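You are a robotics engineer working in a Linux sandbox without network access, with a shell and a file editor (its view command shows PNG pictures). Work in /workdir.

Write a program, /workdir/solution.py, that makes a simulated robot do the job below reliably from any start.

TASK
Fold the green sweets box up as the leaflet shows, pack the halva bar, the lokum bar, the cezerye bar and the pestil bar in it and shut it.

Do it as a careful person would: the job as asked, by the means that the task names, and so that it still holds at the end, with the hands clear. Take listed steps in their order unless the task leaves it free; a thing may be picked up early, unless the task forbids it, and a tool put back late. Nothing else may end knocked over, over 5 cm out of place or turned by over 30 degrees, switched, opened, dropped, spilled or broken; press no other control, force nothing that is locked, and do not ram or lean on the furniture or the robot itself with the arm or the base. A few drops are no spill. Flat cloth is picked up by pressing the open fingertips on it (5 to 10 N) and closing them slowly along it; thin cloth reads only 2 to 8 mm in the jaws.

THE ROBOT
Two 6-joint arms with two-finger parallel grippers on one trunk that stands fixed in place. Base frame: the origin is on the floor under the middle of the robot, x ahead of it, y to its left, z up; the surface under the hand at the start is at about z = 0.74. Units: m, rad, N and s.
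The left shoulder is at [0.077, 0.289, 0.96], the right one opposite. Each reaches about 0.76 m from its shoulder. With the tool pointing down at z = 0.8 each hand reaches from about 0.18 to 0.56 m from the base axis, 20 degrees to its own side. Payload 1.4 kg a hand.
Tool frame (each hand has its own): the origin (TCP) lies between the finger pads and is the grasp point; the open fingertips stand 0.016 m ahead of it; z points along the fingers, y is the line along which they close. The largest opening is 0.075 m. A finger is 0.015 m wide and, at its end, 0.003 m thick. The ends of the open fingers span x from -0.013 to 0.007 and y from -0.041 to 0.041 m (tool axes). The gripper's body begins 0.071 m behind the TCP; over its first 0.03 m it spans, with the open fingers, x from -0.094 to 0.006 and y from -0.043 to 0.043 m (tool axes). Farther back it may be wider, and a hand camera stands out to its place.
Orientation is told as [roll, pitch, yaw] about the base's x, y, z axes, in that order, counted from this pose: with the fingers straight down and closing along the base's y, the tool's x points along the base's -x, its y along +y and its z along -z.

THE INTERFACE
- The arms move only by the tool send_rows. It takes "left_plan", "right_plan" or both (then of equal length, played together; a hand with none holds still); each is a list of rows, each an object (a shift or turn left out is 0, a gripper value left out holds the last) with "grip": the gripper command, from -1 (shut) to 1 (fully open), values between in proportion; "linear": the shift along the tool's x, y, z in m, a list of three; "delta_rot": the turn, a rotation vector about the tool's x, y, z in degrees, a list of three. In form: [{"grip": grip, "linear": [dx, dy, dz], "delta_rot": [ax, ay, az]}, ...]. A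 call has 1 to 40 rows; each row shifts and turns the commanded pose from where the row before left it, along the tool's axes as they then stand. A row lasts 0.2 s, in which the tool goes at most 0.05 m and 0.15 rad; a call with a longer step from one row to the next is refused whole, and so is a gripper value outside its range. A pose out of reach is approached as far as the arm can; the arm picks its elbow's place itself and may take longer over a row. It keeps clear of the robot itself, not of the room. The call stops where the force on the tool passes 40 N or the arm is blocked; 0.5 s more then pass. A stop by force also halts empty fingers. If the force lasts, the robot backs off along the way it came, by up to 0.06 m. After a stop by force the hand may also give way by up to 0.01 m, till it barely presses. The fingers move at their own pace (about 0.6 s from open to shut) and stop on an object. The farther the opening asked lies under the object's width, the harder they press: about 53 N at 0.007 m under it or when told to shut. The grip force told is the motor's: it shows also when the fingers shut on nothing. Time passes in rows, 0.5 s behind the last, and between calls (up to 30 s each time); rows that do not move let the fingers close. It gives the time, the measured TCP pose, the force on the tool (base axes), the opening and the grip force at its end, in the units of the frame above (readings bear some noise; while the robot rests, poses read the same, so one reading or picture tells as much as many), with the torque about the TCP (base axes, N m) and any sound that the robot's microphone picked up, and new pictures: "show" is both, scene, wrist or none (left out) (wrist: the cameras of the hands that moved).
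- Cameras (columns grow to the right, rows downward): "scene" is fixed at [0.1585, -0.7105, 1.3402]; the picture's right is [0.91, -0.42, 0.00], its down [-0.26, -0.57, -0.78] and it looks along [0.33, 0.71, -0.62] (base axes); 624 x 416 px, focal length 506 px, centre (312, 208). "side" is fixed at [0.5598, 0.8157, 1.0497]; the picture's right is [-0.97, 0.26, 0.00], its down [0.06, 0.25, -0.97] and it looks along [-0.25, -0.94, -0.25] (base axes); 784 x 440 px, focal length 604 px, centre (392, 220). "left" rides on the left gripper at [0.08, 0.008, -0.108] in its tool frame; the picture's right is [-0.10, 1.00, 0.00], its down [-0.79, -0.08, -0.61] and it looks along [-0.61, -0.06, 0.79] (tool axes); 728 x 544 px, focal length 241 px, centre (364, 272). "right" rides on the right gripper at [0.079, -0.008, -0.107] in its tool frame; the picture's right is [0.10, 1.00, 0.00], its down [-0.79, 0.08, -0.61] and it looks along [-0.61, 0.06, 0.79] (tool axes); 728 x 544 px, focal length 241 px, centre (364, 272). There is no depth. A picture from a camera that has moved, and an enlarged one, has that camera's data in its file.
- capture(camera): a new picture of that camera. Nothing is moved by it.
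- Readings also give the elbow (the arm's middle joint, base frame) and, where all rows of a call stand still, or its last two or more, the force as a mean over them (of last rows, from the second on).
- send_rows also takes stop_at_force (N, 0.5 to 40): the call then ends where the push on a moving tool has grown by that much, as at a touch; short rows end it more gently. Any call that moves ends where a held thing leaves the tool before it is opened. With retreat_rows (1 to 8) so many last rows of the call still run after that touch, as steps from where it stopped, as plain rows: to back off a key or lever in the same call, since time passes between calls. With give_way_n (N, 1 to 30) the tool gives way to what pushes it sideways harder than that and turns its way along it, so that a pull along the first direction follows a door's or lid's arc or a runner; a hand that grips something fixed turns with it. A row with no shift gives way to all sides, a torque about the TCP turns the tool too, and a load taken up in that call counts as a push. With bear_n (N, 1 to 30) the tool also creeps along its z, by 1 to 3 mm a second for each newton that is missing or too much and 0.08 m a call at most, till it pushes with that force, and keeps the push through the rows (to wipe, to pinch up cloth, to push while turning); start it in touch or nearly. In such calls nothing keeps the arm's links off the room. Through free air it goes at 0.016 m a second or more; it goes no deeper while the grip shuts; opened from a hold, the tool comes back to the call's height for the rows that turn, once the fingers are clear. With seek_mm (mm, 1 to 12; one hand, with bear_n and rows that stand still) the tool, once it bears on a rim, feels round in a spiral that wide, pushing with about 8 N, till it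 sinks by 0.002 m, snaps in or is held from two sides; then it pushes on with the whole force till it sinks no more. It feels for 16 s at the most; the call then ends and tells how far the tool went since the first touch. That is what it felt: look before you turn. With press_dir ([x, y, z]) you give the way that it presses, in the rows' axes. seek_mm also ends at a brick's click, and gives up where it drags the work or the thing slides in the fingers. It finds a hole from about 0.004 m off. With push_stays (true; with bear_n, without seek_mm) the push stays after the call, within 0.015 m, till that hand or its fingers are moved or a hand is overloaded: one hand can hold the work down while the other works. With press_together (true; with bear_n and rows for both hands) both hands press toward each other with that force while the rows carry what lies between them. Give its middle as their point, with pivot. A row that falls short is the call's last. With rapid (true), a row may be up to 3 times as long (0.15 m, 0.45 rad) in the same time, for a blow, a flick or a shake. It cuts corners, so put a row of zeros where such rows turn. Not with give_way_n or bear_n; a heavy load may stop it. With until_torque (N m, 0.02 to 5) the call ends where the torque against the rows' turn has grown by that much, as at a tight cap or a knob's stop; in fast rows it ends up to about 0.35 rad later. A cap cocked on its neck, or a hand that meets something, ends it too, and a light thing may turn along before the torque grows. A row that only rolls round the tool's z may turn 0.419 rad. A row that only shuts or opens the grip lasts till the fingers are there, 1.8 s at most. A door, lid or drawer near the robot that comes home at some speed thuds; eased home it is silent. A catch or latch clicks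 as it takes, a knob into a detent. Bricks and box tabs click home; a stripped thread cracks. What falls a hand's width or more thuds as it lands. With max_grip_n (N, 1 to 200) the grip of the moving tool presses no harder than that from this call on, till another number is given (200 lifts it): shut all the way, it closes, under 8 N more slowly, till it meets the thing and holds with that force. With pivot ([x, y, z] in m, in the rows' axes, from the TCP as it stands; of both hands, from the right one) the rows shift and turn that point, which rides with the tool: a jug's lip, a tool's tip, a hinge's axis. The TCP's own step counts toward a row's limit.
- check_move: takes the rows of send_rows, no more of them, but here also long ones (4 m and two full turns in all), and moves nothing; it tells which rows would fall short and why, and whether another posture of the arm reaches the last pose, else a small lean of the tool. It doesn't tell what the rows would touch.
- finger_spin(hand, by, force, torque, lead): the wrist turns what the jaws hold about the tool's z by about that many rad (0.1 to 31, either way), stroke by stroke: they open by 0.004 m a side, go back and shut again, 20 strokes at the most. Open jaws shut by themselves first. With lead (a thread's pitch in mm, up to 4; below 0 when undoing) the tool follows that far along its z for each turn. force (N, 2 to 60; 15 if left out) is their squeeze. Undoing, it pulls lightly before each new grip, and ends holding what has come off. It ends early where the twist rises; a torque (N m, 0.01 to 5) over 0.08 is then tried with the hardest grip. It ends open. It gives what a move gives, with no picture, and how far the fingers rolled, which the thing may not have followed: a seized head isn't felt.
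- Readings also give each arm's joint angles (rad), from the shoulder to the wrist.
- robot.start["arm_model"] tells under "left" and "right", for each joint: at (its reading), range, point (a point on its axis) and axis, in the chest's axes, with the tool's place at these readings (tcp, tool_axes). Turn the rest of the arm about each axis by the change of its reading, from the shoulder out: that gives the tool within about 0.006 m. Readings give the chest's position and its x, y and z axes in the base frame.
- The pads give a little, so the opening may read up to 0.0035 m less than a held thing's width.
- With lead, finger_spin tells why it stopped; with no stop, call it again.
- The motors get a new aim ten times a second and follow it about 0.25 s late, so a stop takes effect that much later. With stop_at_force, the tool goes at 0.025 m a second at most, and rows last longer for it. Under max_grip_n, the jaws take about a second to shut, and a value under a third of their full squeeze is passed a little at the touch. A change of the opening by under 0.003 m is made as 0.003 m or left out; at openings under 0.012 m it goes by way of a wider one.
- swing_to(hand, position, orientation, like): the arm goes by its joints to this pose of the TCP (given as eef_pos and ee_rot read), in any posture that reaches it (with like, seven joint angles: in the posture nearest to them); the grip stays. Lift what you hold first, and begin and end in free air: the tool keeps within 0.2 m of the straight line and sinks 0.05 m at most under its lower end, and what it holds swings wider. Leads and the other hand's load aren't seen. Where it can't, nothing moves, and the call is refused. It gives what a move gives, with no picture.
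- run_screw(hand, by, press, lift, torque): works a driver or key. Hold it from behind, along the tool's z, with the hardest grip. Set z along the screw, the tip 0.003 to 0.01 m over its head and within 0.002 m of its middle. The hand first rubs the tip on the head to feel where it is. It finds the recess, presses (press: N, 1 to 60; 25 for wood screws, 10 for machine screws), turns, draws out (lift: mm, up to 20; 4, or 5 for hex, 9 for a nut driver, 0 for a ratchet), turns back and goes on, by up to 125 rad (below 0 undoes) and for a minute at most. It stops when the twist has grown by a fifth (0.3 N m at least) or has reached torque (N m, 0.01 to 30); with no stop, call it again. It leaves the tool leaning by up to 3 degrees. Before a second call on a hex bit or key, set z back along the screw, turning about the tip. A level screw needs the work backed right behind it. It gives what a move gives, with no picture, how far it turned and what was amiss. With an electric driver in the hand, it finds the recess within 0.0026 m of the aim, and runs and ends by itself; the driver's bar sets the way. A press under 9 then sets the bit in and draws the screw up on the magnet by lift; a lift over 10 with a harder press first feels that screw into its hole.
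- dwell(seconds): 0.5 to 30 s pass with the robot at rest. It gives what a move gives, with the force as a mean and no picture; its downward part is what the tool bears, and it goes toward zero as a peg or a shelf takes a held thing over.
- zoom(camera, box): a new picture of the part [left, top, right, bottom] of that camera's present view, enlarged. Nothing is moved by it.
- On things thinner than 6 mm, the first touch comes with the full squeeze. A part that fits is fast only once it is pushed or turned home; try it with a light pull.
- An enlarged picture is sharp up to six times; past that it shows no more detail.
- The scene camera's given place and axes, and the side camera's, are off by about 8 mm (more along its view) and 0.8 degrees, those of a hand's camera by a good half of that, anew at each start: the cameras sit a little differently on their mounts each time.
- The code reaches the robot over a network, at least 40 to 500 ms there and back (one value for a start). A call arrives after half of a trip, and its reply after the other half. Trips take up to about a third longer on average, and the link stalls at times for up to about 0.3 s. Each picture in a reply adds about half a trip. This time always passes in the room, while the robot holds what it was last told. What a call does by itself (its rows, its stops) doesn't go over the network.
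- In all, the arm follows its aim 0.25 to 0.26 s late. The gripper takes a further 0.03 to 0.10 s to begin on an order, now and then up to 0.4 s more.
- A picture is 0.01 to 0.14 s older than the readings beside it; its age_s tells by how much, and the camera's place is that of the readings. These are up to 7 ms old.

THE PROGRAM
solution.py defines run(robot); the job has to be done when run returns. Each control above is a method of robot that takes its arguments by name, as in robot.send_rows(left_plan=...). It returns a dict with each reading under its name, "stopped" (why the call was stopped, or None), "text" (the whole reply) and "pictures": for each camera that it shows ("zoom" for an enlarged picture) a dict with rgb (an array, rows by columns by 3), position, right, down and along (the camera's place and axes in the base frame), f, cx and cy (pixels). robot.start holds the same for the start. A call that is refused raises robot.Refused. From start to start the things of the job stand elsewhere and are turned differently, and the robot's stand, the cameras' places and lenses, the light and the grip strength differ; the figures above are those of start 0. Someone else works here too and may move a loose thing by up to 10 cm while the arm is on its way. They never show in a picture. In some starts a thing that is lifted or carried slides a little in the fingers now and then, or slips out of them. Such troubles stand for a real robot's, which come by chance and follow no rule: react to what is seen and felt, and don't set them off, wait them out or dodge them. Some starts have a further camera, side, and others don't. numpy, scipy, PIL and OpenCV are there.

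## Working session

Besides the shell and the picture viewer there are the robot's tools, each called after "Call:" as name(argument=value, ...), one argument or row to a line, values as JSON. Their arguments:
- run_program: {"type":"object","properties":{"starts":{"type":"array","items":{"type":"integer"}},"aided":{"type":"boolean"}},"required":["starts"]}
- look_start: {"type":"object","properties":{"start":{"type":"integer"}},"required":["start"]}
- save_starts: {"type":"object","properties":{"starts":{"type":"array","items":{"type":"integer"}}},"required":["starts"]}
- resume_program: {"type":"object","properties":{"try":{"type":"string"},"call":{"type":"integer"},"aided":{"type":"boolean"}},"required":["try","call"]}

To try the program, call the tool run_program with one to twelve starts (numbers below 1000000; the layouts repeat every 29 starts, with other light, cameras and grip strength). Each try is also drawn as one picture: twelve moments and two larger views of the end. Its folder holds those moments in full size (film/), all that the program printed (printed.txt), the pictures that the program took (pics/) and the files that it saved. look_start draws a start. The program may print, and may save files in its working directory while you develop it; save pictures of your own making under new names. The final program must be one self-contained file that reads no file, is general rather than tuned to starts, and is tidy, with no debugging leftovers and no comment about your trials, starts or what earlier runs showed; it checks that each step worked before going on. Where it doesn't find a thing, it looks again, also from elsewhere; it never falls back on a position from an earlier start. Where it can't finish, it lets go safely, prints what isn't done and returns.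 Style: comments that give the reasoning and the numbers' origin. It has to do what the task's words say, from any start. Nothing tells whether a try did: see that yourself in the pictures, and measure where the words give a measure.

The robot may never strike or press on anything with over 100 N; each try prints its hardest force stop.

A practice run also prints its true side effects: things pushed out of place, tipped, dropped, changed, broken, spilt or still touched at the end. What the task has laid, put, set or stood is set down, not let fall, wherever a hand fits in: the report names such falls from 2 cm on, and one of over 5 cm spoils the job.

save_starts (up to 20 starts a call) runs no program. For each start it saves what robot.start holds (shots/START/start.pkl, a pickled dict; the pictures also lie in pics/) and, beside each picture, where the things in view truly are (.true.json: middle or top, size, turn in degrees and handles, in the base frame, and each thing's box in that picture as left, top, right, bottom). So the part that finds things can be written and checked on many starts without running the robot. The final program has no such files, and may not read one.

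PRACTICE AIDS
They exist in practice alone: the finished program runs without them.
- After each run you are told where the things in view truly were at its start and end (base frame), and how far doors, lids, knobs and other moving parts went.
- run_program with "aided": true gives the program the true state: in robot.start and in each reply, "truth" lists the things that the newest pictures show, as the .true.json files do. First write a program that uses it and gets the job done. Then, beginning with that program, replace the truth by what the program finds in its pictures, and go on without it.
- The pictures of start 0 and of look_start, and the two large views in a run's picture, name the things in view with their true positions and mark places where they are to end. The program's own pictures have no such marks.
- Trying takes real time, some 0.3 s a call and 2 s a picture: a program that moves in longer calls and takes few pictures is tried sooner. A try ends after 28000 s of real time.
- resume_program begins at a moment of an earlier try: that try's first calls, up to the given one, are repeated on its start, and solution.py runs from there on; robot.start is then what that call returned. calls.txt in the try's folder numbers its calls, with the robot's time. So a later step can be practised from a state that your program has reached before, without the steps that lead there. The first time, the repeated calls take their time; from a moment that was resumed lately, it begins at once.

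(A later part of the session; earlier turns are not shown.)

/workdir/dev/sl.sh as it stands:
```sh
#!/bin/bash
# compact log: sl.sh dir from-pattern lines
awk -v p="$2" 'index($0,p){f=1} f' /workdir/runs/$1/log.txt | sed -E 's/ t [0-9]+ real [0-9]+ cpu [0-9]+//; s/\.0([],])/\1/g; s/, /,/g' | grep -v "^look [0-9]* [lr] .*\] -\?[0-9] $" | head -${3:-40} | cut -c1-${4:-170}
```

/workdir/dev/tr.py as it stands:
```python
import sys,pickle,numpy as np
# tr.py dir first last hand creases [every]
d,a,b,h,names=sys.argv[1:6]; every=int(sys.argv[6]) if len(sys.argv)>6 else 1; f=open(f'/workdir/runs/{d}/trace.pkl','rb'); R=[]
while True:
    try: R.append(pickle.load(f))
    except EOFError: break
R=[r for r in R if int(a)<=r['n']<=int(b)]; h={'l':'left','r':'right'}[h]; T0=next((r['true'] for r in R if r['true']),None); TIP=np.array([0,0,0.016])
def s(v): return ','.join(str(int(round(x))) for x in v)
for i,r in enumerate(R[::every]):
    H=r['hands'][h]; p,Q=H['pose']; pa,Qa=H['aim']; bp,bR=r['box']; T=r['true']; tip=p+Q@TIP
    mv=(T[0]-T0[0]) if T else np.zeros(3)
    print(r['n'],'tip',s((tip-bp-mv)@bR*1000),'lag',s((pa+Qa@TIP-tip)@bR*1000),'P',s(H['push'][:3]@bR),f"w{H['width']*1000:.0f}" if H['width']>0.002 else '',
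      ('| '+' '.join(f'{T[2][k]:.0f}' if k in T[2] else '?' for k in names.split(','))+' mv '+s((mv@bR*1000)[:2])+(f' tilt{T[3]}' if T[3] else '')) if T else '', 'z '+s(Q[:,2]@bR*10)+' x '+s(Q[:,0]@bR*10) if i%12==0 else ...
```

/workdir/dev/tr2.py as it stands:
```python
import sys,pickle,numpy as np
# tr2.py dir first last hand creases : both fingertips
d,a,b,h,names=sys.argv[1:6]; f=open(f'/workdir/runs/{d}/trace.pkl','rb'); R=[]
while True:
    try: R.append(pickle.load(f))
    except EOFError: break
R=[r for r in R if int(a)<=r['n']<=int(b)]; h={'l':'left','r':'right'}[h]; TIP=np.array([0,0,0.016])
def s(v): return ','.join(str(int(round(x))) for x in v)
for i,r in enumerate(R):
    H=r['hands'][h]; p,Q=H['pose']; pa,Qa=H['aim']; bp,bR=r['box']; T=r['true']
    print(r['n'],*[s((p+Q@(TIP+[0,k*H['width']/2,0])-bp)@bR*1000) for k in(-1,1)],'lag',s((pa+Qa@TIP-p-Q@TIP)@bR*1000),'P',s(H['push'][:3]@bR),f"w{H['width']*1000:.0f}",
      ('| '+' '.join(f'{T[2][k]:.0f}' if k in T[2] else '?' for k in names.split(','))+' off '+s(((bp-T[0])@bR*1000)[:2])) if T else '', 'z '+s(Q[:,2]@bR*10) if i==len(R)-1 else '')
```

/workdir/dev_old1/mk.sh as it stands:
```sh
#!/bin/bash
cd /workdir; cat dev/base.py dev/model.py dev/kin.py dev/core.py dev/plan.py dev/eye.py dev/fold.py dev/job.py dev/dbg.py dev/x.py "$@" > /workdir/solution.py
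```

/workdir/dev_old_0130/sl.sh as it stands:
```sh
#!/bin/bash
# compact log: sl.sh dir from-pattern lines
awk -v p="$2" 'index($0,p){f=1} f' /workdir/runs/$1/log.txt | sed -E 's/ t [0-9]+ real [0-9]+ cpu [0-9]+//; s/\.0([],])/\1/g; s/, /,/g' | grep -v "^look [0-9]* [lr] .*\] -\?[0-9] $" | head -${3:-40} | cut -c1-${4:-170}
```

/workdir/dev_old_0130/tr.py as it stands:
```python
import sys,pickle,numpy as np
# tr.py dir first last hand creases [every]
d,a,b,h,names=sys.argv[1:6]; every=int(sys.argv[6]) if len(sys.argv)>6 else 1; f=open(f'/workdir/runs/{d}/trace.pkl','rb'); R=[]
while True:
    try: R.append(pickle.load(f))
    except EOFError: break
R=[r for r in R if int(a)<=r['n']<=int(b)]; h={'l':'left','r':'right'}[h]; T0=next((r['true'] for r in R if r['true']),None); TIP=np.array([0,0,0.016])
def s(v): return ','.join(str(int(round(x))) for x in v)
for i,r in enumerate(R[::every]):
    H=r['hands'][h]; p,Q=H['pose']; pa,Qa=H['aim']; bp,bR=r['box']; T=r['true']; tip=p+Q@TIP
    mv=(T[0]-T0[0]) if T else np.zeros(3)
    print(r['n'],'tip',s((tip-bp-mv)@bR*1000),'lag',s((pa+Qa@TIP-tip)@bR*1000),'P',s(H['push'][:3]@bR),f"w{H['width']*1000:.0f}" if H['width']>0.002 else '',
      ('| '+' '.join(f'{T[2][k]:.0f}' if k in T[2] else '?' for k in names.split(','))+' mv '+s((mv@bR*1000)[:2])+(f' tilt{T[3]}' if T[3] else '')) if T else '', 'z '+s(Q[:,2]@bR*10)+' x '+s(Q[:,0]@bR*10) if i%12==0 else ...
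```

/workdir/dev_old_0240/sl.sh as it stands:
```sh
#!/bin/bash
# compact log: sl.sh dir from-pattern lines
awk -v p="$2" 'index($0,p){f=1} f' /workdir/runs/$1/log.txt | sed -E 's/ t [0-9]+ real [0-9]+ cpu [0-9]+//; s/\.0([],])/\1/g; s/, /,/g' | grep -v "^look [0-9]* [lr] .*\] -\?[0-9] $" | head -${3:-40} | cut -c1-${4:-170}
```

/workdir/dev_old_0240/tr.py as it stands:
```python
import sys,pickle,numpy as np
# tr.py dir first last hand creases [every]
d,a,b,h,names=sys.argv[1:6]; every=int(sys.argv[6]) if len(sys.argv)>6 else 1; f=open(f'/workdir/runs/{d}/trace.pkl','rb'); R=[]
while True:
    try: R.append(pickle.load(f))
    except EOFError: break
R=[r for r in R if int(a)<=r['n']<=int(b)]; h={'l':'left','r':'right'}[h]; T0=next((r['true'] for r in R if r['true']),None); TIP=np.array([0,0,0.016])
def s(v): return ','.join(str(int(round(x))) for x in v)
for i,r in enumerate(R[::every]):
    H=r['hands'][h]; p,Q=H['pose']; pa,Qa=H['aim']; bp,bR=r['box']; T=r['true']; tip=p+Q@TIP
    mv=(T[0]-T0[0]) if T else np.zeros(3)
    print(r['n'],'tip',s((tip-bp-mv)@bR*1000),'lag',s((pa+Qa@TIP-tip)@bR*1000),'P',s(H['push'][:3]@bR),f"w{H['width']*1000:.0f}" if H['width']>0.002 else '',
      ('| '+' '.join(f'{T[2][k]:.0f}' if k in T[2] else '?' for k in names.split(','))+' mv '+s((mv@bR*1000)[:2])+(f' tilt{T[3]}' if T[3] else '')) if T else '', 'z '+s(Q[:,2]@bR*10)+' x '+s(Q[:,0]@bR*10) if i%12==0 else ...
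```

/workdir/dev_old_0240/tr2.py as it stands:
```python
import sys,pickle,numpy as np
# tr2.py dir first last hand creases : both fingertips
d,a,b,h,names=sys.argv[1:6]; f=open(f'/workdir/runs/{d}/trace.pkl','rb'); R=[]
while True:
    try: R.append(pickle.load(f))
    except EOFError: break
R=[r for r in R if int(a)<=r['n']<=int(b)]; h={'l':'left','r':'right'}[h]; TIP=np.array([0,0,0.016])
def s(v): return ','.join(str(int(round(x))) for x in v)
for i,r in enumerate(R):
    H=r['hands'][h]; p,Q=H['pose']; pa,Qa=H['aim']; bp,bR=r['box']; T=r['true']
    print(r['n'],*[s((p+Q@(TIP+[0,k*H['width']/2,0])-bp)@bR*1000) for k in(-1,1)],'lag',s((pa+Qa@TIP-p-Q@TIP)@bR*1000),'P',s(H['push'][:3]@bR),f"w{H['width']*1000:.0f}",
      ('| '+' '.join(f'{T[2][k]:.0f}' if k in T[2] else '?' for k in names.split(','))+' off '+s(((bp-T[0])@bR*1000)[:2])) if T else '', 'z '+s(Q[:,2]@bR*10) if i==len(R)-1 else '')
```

Call:
resume_program(
  try="086_start7",
  call=520,
  aided=true,
)

```text
start 7: the program ran to its end; ended at 1070 s after 97 calls; force stops 0; side effects: gb box is still touched; picture: runs/087_start7/film.png
truly, at the start (base frame, m): green sweets box middle [0.394, -0.186, 0.741], turned 9.0 degrees; halva bar middle [0.297, 0.228, 0.749], turned 61.0 degrees; green sweets box inside top [0.394, -0.184, 0.743], turned 9.0 degrees; lokum bar middle [0.627, 0.201, 0.749], turned -118.0 degrees; cezerye bar middle [0.319, -0.429, 0.749], turned -13.0 degrees; pestil bar middle [0.487, -0.405, 0.749], turned -77.0 degrees; green sweets box left lid wing middle [0.259, -0.029, 0.741], turned to 0.0 degrees (shut 90.0, open 0.0); green sweets box lid middle [0.367, -0.015, 0.741], turned to -0.0 degrees (shut 90.0, open 0.0); green sweets box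 lid flap middle [0.354, 0.064, 0.741], turned to 0.0 degrees (shut 90.0, open 0.0); green sweets box left back ear middle [0.263, -0.117, 0.741], turned to 0.0 degrees (shut 90.0, open 0.0); green sweets box back wall middle [0.38, -0.098, 0.741], turned to -0.0 degrees (shut 90.0, open 0.0); green sweets box left front ear middle [0.291, -0.295, 0.741], turned to -0.0 degrees (shut 90.0, open 0.0); green sweets box left side middle [0.276, -0.205, 0.741], turned to 0.0 degrees (shut 90.0, open 0.0); green sweets box front wall middle [0.408, -0.274, 0.741], turned to -0.0 degrees (shut 90.0, open 0.0); green sweets box wall top middle [0.412, -0.299, 0.741], turned to -0.0 degrees (shut 90.0, open 0.0); green sweets box inner wall middle [0.416, -0.324, 0.741], turned to 0.0 degrees (shut 90.0, open 0.0)
truly, at the end (base frame, m): green sweets box middle [0.412, -0.182, 0.741], turned -3.0 degrees; halva bar middle [0.297, 0.228, 0.749], turned 61.0 degrees; green sweets box inside top [0.412, -0.18, 0.743], turned -3.0 degrees; lokum bar middle [0.627, 0.201, 0.749], turned -118.0 degrees; cezerye bar middle [0.319, -0.429, 0.749], turned -13.0 degrees; pestil bar middle [0.487, -0.405, 0.749], turned -77.0 degrees; green sweets box back wall middle [0.416, -0.093, 0.741], turned to 0.0 degrees (shut 90.0, open 0.0); green sweets box left front ear middle [0.339, -0.243, 0.766], turned to 87.4 degrees (shut 90.0, open 0.0); green sweets box inner wall middle [0.408, -0.254, 0.795], turned to 42.9 degrees (shut 90.0, open 0.0); green sweets box right back ear middle [0.49, -0.123, 0.767], turned to 90.8 degrees (shut 90.0, open 0.0); green sweets box left back ear middle [0.342, -0.114, 0.766], turned to 88.3 degrees (shut 90.0, open 0.0); green sweets box wall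 top middle [0.407, -0.275, 0.781], turned to 55.3 degrees (shut 90.0, open 0.0); green sweets box front wall middle [0.408, -0.262, 0.76], turned to 52.6 degrees (shut 90.0, open 0.0); green sweets box left side middle [0.314, -0.177, 0.764], turned to 85.3 degrees (shut 90.0, open 0.0); green sweets box lid middle [0.421, -0.009, 0.742], turned to -0.0 degrees (shut 90.0, open 0.0); green sweets box right side middle [0.511, -0.187, 0.764], turned to 81.7 degrees (shut 90.0, open 0.0)
truly, parts that move: green sweets box left lid wing turns from 90 (shut) to 0 (open) degrees: 0 at the start, 0 to 0 on the way, 0 at the end; green sweets box lid turns from 90 (shut) to 0 (open) degrees: -0 at the start, -0 to -0 on the way, -0 at the end; green sweets box lid flap turns from 90 (shut) to 0 (open) degrees: 0 at the start, 0 to 0 on the way, 0 at the end; green sweets box left back ear turns from 90 (shut) to 0 (open) degrees: 0 at the start, -22 to 153.5 on the way, 88.3 at the end; green sweets box back wall turns from 90 (shut) to 0 (open) degrees: -0 at the start, -0 to 1.5 on the way, 0 at the end; green sweets box left front ear turns from 90 (shut) to 0 (open) degrees: -0 at the start, -21.9 to 155.1 on the way, 87.4 at the end; green sweets box left side turns from 90 (shut) to 0 (open) degrees: 0 at the start, 0 to 138.6 on the way, 85.3 at the end; green sweets box front wall turns from 90 (shut) to 0 (open) degrees: -0 at the start, -0.1 to 91.1 on the way, 52.6 at the end
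```

Call:
resume_program(
  try="086_start1",
  call=1366,
  aided=true,
)

```text
start 1: the program ran to its end; ended at 2027 s after 81 calls; force stops 0; side effects: none; picture: runs/088_start1/film.png
truly, at the start (base frame, m): green sweets box middle [0.416, 0.061, 0.741], turned 19.0 degrees; halva bar middle [0.291, 0.396, 0.749], turned 41.0 degrees; green sweets box inside top [0.416, 0.062, 0.743], turned 19.0 degrees; lokum bar middle [0.604, 0.426, 0.749], turned -43.0 degrees; cezerye bar middle [0.277, -0.187, 0.749], turned -6.0 degrees; pestil bar middle [0.441, -0.275, 0.749], turned -46.0 degrees; green sweets box lid flap middle [0.336, 0.3, 0.741], turned to 0.0 degrees (shut 90.0, open 0.0); green sweets box lid middle [0.361, 0.225, 0.741], turned to -0.0 degrees (shut 90.0, open 0.0); green sweets box right lid wing middle [0.463, 0.262, 0.741], turned to 0.0 degrees (shut 90.0, open 0.0); green sweets box left front ear middle [0.332, -0.064, 0.741], turned to -0.0 degrees (shut 90.0, open 0.0); green sweets box left lid wing middle [0.257, 0.193, 0.741], turned to 0.0 degrees (shut 90.0, open 0.0); green sweets box left side middle [0.303, 0.023, 0.741], turned to 0.0 degrees (shut 90.0, open 0.0); green sweets box back wall middle [0.388, 0.145, 0.741], turned to -0.0 degrees (shut 90.0, open 0.0); green sweets box right back ear middle [0.501, 0.183, 0.741], turned to 0.0 degrees (shut 90.0, open 0.0); green sweets box left back ear middle [0.275, 0.107, 0.741], turned to 0.0 degrees (shut 90.0, open 0.0); green sweets box front wall middle [0.445, -0.024, 0.741], turned to -0.0 degrees (shut 90.0, open 0.0)
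truly, at the end (base frame, m): green sweets box middle [0.422, -0.005, 0.741], turned -35.0 degrees; green sweets box inside top [0.423, -0.003, 0.743], turned -35.0 degrees; green sweets box left back ear middle [0.399, 0.088, 0.764], turned to 89.4 degrees (shut 90.0, open 0.0); green sweets box wall top middle [0.385, -0.057, 0.786], turned to 91.1 degrees (shut 90.0, open 0.0); green sweets box left lid wing middle [0.349, 0.052, 0.766], turned to 89.2 degrees (shut 90.0, open 0.0); green sweets box left side middle [0.342, 0.05, 0.764], turned to 89.9 degrees (shut 90.0, open 0.0); green sweets box front wall middle [0.384, -0.06, 0.764], turned to 89.4 degrees (shut 90.0, open 0.0); green sweets box inner wall middle [0.388, -0.054, 0.764], turned to 88.0 degrees (shut 90.0, open 0.0); green sweets box lid flap middle [0.39, -0.05, 0.762], turned to 84.2 degrees (shut 90.0, open 0.0); green sweets box back wall middle [0.46, 0.051, 0.764], turned to 87.7 degrees (shut 90.0, open 0.0); green sweets box right side middle [0.501, -0.06, 0.764], turned to 89.7 degrees (shut 90.0, open 0.0); green sweets box lid middle [0.425, 0.001, 0.783], turned to 95.4 degrees (shut 90.0, open 0.0)
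truly, parts that move: green sweets box lid flap turns from 90 (shut) to 0 (open) degrees: 0 at the start, 0 to 129.6 on the way, 84.2 at the end; green sweets box lid turns from 90 (shut) to 0 (open) degrees: -0 at the start, -0 to 95.4 on the way, 95.4 at the end; green sweets box right lid wing turns from 90 (shut) to 0 (open) degrees: 0 at the start, 0 to 171.5 on the way, 92.9 at the end; green sweets box left front ear turns from 90 (shut) to 0 (open) degrees: -0 at the start, -32.7 to 152.2 on the way, 89.6 at the end; green sweets box left lid wing turns from 90 (shut) to 0 (open) degrees: 0 at the start, 0 to 160.5 on the way, 89.2 at the end; green sweets box left side turns from 90 (shut) to 0 (open) degrees: 0 at the start, 0 to 145 on the way, 89.9 at the end; green sweets box back wall turns from 90 (shut) to 0 (open) degrees: -0 at the start, -0.4 to 90.7 on the way, 87.7 at the end; green sweets box right back ear turns from 90 (shut) to 0 (open) degrees: 0 at the start, -27.4 to 160.6 on the way, 93.6 at the end
```

```bash
ls -lt --time-style=full-iso /workdir/runs | head -4
```

```text
total 512
drwxr-xr-x 4 agent agent  4096 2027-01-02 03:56:01.137091012 +0000 088_start1
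drwxr-xr-x 4 agent agent  4096 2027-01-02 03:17:47.620994275 +0000 087_start7
drwxr-xr-x 4 agent agent 12288 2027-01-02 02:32:32.076879738 +0000 086_start28
```

```bash
cd /workdir; dev/sl.sh 087_start7 STEP 30 130; python3 dev/tr2.py 087_start7 545 575 r front,top,inner | cut -c1-100
```

```text
STEP roll #1 call 520
READY right 82 0.62
look 526 l 173/208 off [10,-2,1] 0 top 25/38 inner 12/2
  SEARCH moved 0.82 0.82
look 529 r 161/196 off [8,1,1] 0 top 31/38 inner 7/2
CLICKS 0
  SCAN ('front','top','inner') [53. 54. 39.] [50. 91.  0.] 11 28
look 566 lrss 535/714 off [8,0,1] 0 top 94/55 inner -5/38
  now [420,-180] -3 front 51 top 94 inner -5 side+ 84 fear+ 84 bear+ 90 side- 85 fear- 90 bear- 88
STEP roll #2 call 569
READY right 82 0.62
  SEARCH same 0.56 0.57
look 572 r 106/189 off [9,0,1] 0 top 93/55 inner -3/38
STOP stopped in row 2 (right hand): the held thing left the tool; the comma [[-1.5,1.5,4],[1.7,-2,3.1]]
STOP stopped in row 2 (right hand): the held thing left the tool; the comma [[-0.7,1.6,3.6],[1.2,-1.8,3.1]]
CLICKS 0
look 614 lrss 510/705 off [9,0,1] 0 top 51/55 inner 47/43 fear- 91/87
  now [421,-182] -3 front 54 top 51 inner 47 side+ 83 fear+ 84 bear+ 91 side- 85 fear- 91 bear- 88
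STEP end call 617
545 -69,-75,19 -69,-34,43 lag -1,0,-4 P -2,0,-4 w48 | 91 86 13 off 9,1 
546 -71,-71,17 -70,-35,37 lag 1,0,-3 P -2,0,-4 w41 | 90 91 18 off 9,1 
547 -70,-69,20 -70,-50,22 lag 1,1,-4 P 0,0,-2 w19 | 89 97 60 off 9,1 
548 -70,-69,21 -70,-51,22 lag 1,2,-4 P 0,0,-2 w18 | 89 97 60 off 9,1 
549 -70,-69,21 -70,-51,22 lag 1,1,-4 P 0,0,-2 w18 | 89 97 61 off 9,1 
550 -70,-69,23 -70,-50,23 lag 1,-1,-4 P 0,0,-2 w18 | 90 91 67 off 9,1 
551 -70,-69,26 -70,-50,24 lag 0,-4,-6 P 0,0,-2 w19 | 91 91 68 off 9,1 
552 -70,-69,29 -70,-50,26 lag 0,-7,-8 P 0,0,-2 w20 | 91 90 68 off 9,1 
553 -70,-69,29 -70,-50,26 lag 0,-7,-8 P 0,0,-2 w20 | 91 90 69 off 9,1 
554 -70,-70,25 -70,-50,23 lag -1,-3,-6 P 0,0,0 w20 | 90 91 68 off 9,1 
555 -70,-71,24 -70,-51,22 lag 0,-3,-5 P 0,0,0 w20 | 90 91 68 off 10,1 
556 -71,-70,25 -71,-50,24 lag 1,-4,-6 P 0,0,0 w20 | 90 92 67 off 10,1 
557 -72,-70,25 -72,-50,24 lag 2,-4,-7 P 0,0,0 w20 | 90 92 67 off 10,1 
558 -73,-70,23 -73,-50,22 lag 3,-3,-12 P 0,0,-2 w20 | 90 92 67 off 10,1 
559 -73,-71,22 -73,-48,21 lag 3,-4,-10 P 0,0,-1 w22 | 88 94 63 off 10,1 
560 -73,-71,22 -73,-48,21 lag 3,-5,-11 P 0,0,0 w22 | 88 94 63 off 10,1 
561 -73,-88,23 -73,-43,20 lag 3,-1,-9 P 0,0,0 w45 | 89 93 58 off 10,1 
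562 -73,-104,25 -73,-34,20 lag 3,2,-1 P 0,0,0 w70 | 87 87 54 off 10,1 
563 -69,-100,47 -69,-31,44 lag -1,-2,-1 P 0,0,0 w70 | 78 69 46 off 10,1 
564 -67,-104,65 -67,-34,61 lag -3,2,3 P 0,0,0 w70 | 52 55 38 off 10,1 
565 -70,-103,82 -70,-33,78 lag 0,1,0 P 0,0,0 w70 | 52 55 38 off 10,1 
570 -68,-94,83 -68,-43,80 lag -1,0,-1 P 0,0,0 w51 | 52 55 38 off 9,1 
571 -64,-132,65 -64,-88,89 lag -1,2,3 P 0,0,0 w51 | 52 55 38 off 9,1 
573 -69,-124,49 -69,-80,74 lag 2,-1,5 P 0,0,0 w51 | 52 55 38 off 9,0 
574 -73,-116,36 -72,-72,62 lag 2,1,4 P 0,0,0 w51 | 52 56 38 off 9,0 
575 -72,-115,38 -71,-71,63 lag 1,0,2 P 0,0,0 w51 | 52 55 38 off 9,0 z -2,5,-9
```

```bash
cd /workdir && dev/sl.sh 088_start1 STEP 30 150; python3 dev/tr.py 088_start1 1394 1440 r back,lid,flap | cut -c1-70 > /tmp/a; python3 dev/tr.py 088_start1 1394 1440 l back | cut -d'|' -f1 | cut -d' ' -f2-> /tmp/b; paste /tmp/a /tmp/b | awk 'NR%2==1'
```

```text
STEP shut #1 call 1366
READY left 14 0.86
TUCK 0.86 445
look 1389 lrss 619/817 off [1,2,1] 1 back 95/91 lid 55/60 flap 71/65 bear- 87/91
  now [418,-7] -37 front 89 top 91 inner 89 back 95 lid 55 flap 71 side+ 89 fear+ 90 bear+ 94 wing+ 93 side- 89 fear- 90 bear- 87 wing- 90
MISS 3.6
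  tucked lag [2,4,2] [-1.4 -1.2 -2.4]
  PEEK 1417 front 89 top 91 inner 88 back 89 lid 79 flap 116 side+ 89 side- 90 wing- 89 0
look 1428 lrss 708/984 off [0,3,1] 1 back 97/88 lid 82/92 bear- 85/89
  now [422,-2] -34 front 90 top 91 inner 89 back 97 lid 82 flap 90 side+ 90 fear+ 90 bear+ 93 wing+ 93 side- 90 fear- 90 bear- 85 wing- 90
  PEEK 1433 front 89 top 91 inner 88 back 88 lid 92 flap 87 side+ 89 side- 90 wing- 89 0
look 1439 lrss 817/1089 off [0,3,1] 0 lid 89/95 flap 90/84 bear- 84/89
  now [422,-2] -35 front 90 top 91 inner 89 back 89 lid 89 flap 90 side+ 90 fear+ 90 bear+ 93 wing+ 93 side- 90 fear- 90 bear- 84 wing- 90
DONE
  PEEK 1447 front 89 top 91 inner 88 back 88 lid 95 flap 84 side+ 90 side- 90 wing- 89 0
STEP end call 1447
1394 tip 34,-83,102 lag -5,-1,-3 P 0,0,0  | 91 60 65 mv 0,0 z -2,6,-8 	tip 2,21,79 lag -2,0,1 P 0,0,-1  
1396 tip 30,-83,99 lag 1,0,-1 P 0,0,0  | 91 62 65 mv 0,0 	tip 1,20,77 lag -2,-2,0 P 0,0,0  
1398 tip 28,-69,85 lag 1,0,-1 P 0,0,0  | 91 63 67 mv 0,0 	tip 1,20,77 lag -2,-1,0 P 0,0,0  
1400 tip 29,-64,76 lag 1,2,1 P 0,1,-1  | 90 65 86 mv 0,0 	tip 1,19,75 lag -1,-1,2 P 0,0,0  
1402 tip 29,-60,73 lag 1,1,2 P 0,2,-1  | 90 66 94 mv 0,0 	tip 0,19,76 lag -1,0,1 P 0,-1,-1  
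1404 tip 30,-55,71 lag 0,1,2 P 0,2,0  | 89 67 106 mv 0,0 	tip 0,18,76 lag 0,1,1 P -1,-2,-1  
1406 tip 30,-48,71 lag 0,-1,1 P 0,3,0  | 89 67 120 mv 0,0 z -2,6,-8 x 	tip 0,17,76 lag 0,1,1 P -1,-3,-2  
1408 tip 32,-47,68 lag -1,-4,-3 P 0,3,0  | 87 70 118 mv 0,1 	tip -1,15,76 lag 1,3,1 P -1,-3,-2  
1410 tip 33,-49,60 lag -3,-4,-1 P 0,3,1  | 89 73 119 mv 0,1 	tip -1,10,71 lag 1,5,3 P -1,-3,-2  
1412 tip 33,-50,53 lag -4,-3,-1 P 0,3,1  | 90 75 118 mv 0,1 	tip -1,8,67 lag 1,5,3 P -1,-3,-2  
1414 tip 33,-50,49 lag -4,-3,-1 P 0,3,1  | 90 78 117 mv 0,1 	tip -1,8,66 lag 1,5,1 P 0,-2,-2  
1418 tip 34,-53,48 lag -6,-6,0 P 0,3,1  | 86 82 103 mv 2,6 	tip -2,11,65 lag 0,-5,-2 P 0,2,0  
1420 tip 27,-66,50 lag 1,-1,1 P 0,0,0  | 86 84 92 mv 2,6 z -2,6,-8 x -	tip -2,11,63 lag 0,-5,0 P 0,2,0  
1422 tip 29,-75,54 lag 0,0,2 P 0,0,0  | 87 87 90 mv 2,6 	tip -3,9,58 lag 1,-4,2 P 0,1,-1  
1424 tip 27,-89,62 lag 2,0,0 P 0,0,0  | 87 91 88 mv 2,6 	tip -2,8,54 lag 1,-4,3 P 0,1,0  
1426 tip 29,-106,74 lag -1,-1,0 P 0,0,0  | 88 92 88 mv 2,6 	tip -2,7,52 lag 1,-3,1 P 0,0,0  
1434 tip 19,-128,86 lag 0,0,-2 P 0,0,0  | 88 95 84 mv 2,6 	tip -3,3,49 lag 0,-3,4 P 0,0,-1  
1436 tip 19,-128,86 lag 0,0,-2 P 0,0,0  | 88 95 84 mv 2,6 	tip -7,1,87 lag 4,-1,2 P 0,0,0  
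1438 tip 19,-129,85 lag 0,0,-2 P 0,0,0  | 88 95 84 mv 2,6 z -2,6,-8 x 	tip -3,0,122 lag 0,0,0 P 0,0,0  
```

```bash
cd /workdir; ls; ls dev; wc -l dev/*.py | tail -80; cat dev/mk.sh
```

```text
dev
dev_old1
dev_old_0130
dev_old_0240
dev_old_2235
dev_old_2237
geo.py
pics
runs
shots
solution.py
start0
base.py
cal20.pkl
core.py
dbg.py
e1.py
e10.py
e11.py
e12.py
e13.py
e14.py
e15.py
e16.py
e17.py
e18.py
e19.py
e2.py
e20.py
e21.py
e22.py
e23.py
e24.py
e25.py
e26.py
e27.py
e28.py
e29.py
e3.py
e30.py
e31.py
e32.py
e33.py
e34.py
e35.py
e36.py
e37.py
e38.py
e39.py
e4.py
e40.py
e41.py
e42.py
e43.py
e44.py
e45.py
e46.py
e47.py
e48.py
e49.py
e5.py
e50.py
e51.py
e52.py
e53.py
e54.py
e55.py
e56.py
e6.py
e7.py
e8.py
e9.py
eye.py
f1.py
f2.py
f3.py
f4.py
f5.py
feas.py
fold.py
full.py
job.py
kin.py
last.sh
lay.pkl
lay.py
lg.sh
lk.py
mk.sh
model.py
mont.py
off.py
oldfit.py
outl.py
plan.py
probe.pkl
probe2.pkl
rect.py
sc.py
see.py
sl.sh
st.py
t1.py
t10.py
t11.py
t12.py
t2.py
t3.py
t4.py
t5.py
t6.py
t7.py
t8.py
t9.py
tr.py
tr2.py
x.py
     4 dev/e23.py
     9 dev/e24.py
     3 dev/e25.py
     5 dev/e26.py
    23 dev/e27.py
     4 dev/e28.py
    19 dev/e29.py
    22 dev/e3.py
    13 dev/e30.py
    12 dev/e31.py
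    33 dev/e32.py
    35 dev/e33.py
     7 dev/e34.py
     6 dev/e35.py
     4 dev/e36.py
    12 dev/e37.py
    12 dev/e38.py
     9 dev/e39.py
    22 dev/e4.py
     3 dev/e40.py
     4 dev/e41.py
     3 dev/e42.py
    10 dev/e43.py
    24 dev/e44.py
    17 dev/e45.py
    24 dev/e46.py
     8 dev/e47.py
    14 dev/e48.py
    21 dev/e49.py
    14 dev/e5.py
    20 dev/e50.py
     6 dev/e51.py
     8 dev/e52.py
    17 dev/e53.py
     5 dev/e54.py
    10 dev/e55.py
    31 dev/e56.py
    18 dev/e6.py
    26 dev/e7.py
    38 dev/e8.py
    35 dev/e9.py
    41 dev/eye.py
    10 dev/f1.py
    18 dev/f2.py
    13 dev/f3.py
     9 dev/f4.py
     9 dev/f5.py
    39 dev/feas.py
   514 dev/fold.py
     7 dev/full.py
   441 dev/job.py
   115 dev/kin.py
    14 dev/lay.py
    33 dev/lk.py
   203 dev/model.py
    14 dev/mont.py
    53 dev/off.py
    52 dev/oldfit.py
    22 dev/outl.py
   244 dev/plan.py
    24 dev/rect.py
    25 dev/sc.py
   242 dev/see.py
    23 dev/st.py
    14 dev/t1.py
    18 dev/t10.py
    15 dev/t11.py
    19 dev/t12.py
    16 dev/t2.py
    12 dev/t3.py
    44 dev/t4.py
    11 dev/t5.py
    28 dev/t6.py
    20 dev/t7.py
    19 dev/t8.py
    24 dev/t9.py
    13 dev/tr.py
    12 dev/tr2.py
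    83 dev/x.py
  3856 total
#!/bin/bash
cd /workdir; cat dev/base.py dev/model.py dev/kin.py dev/core.py dev/plan.py dev/eye.py dev/see.py dev/fold.py dev/job.py dev/dbg.py dev/x.py "$@" > /workdir/solution.py
```

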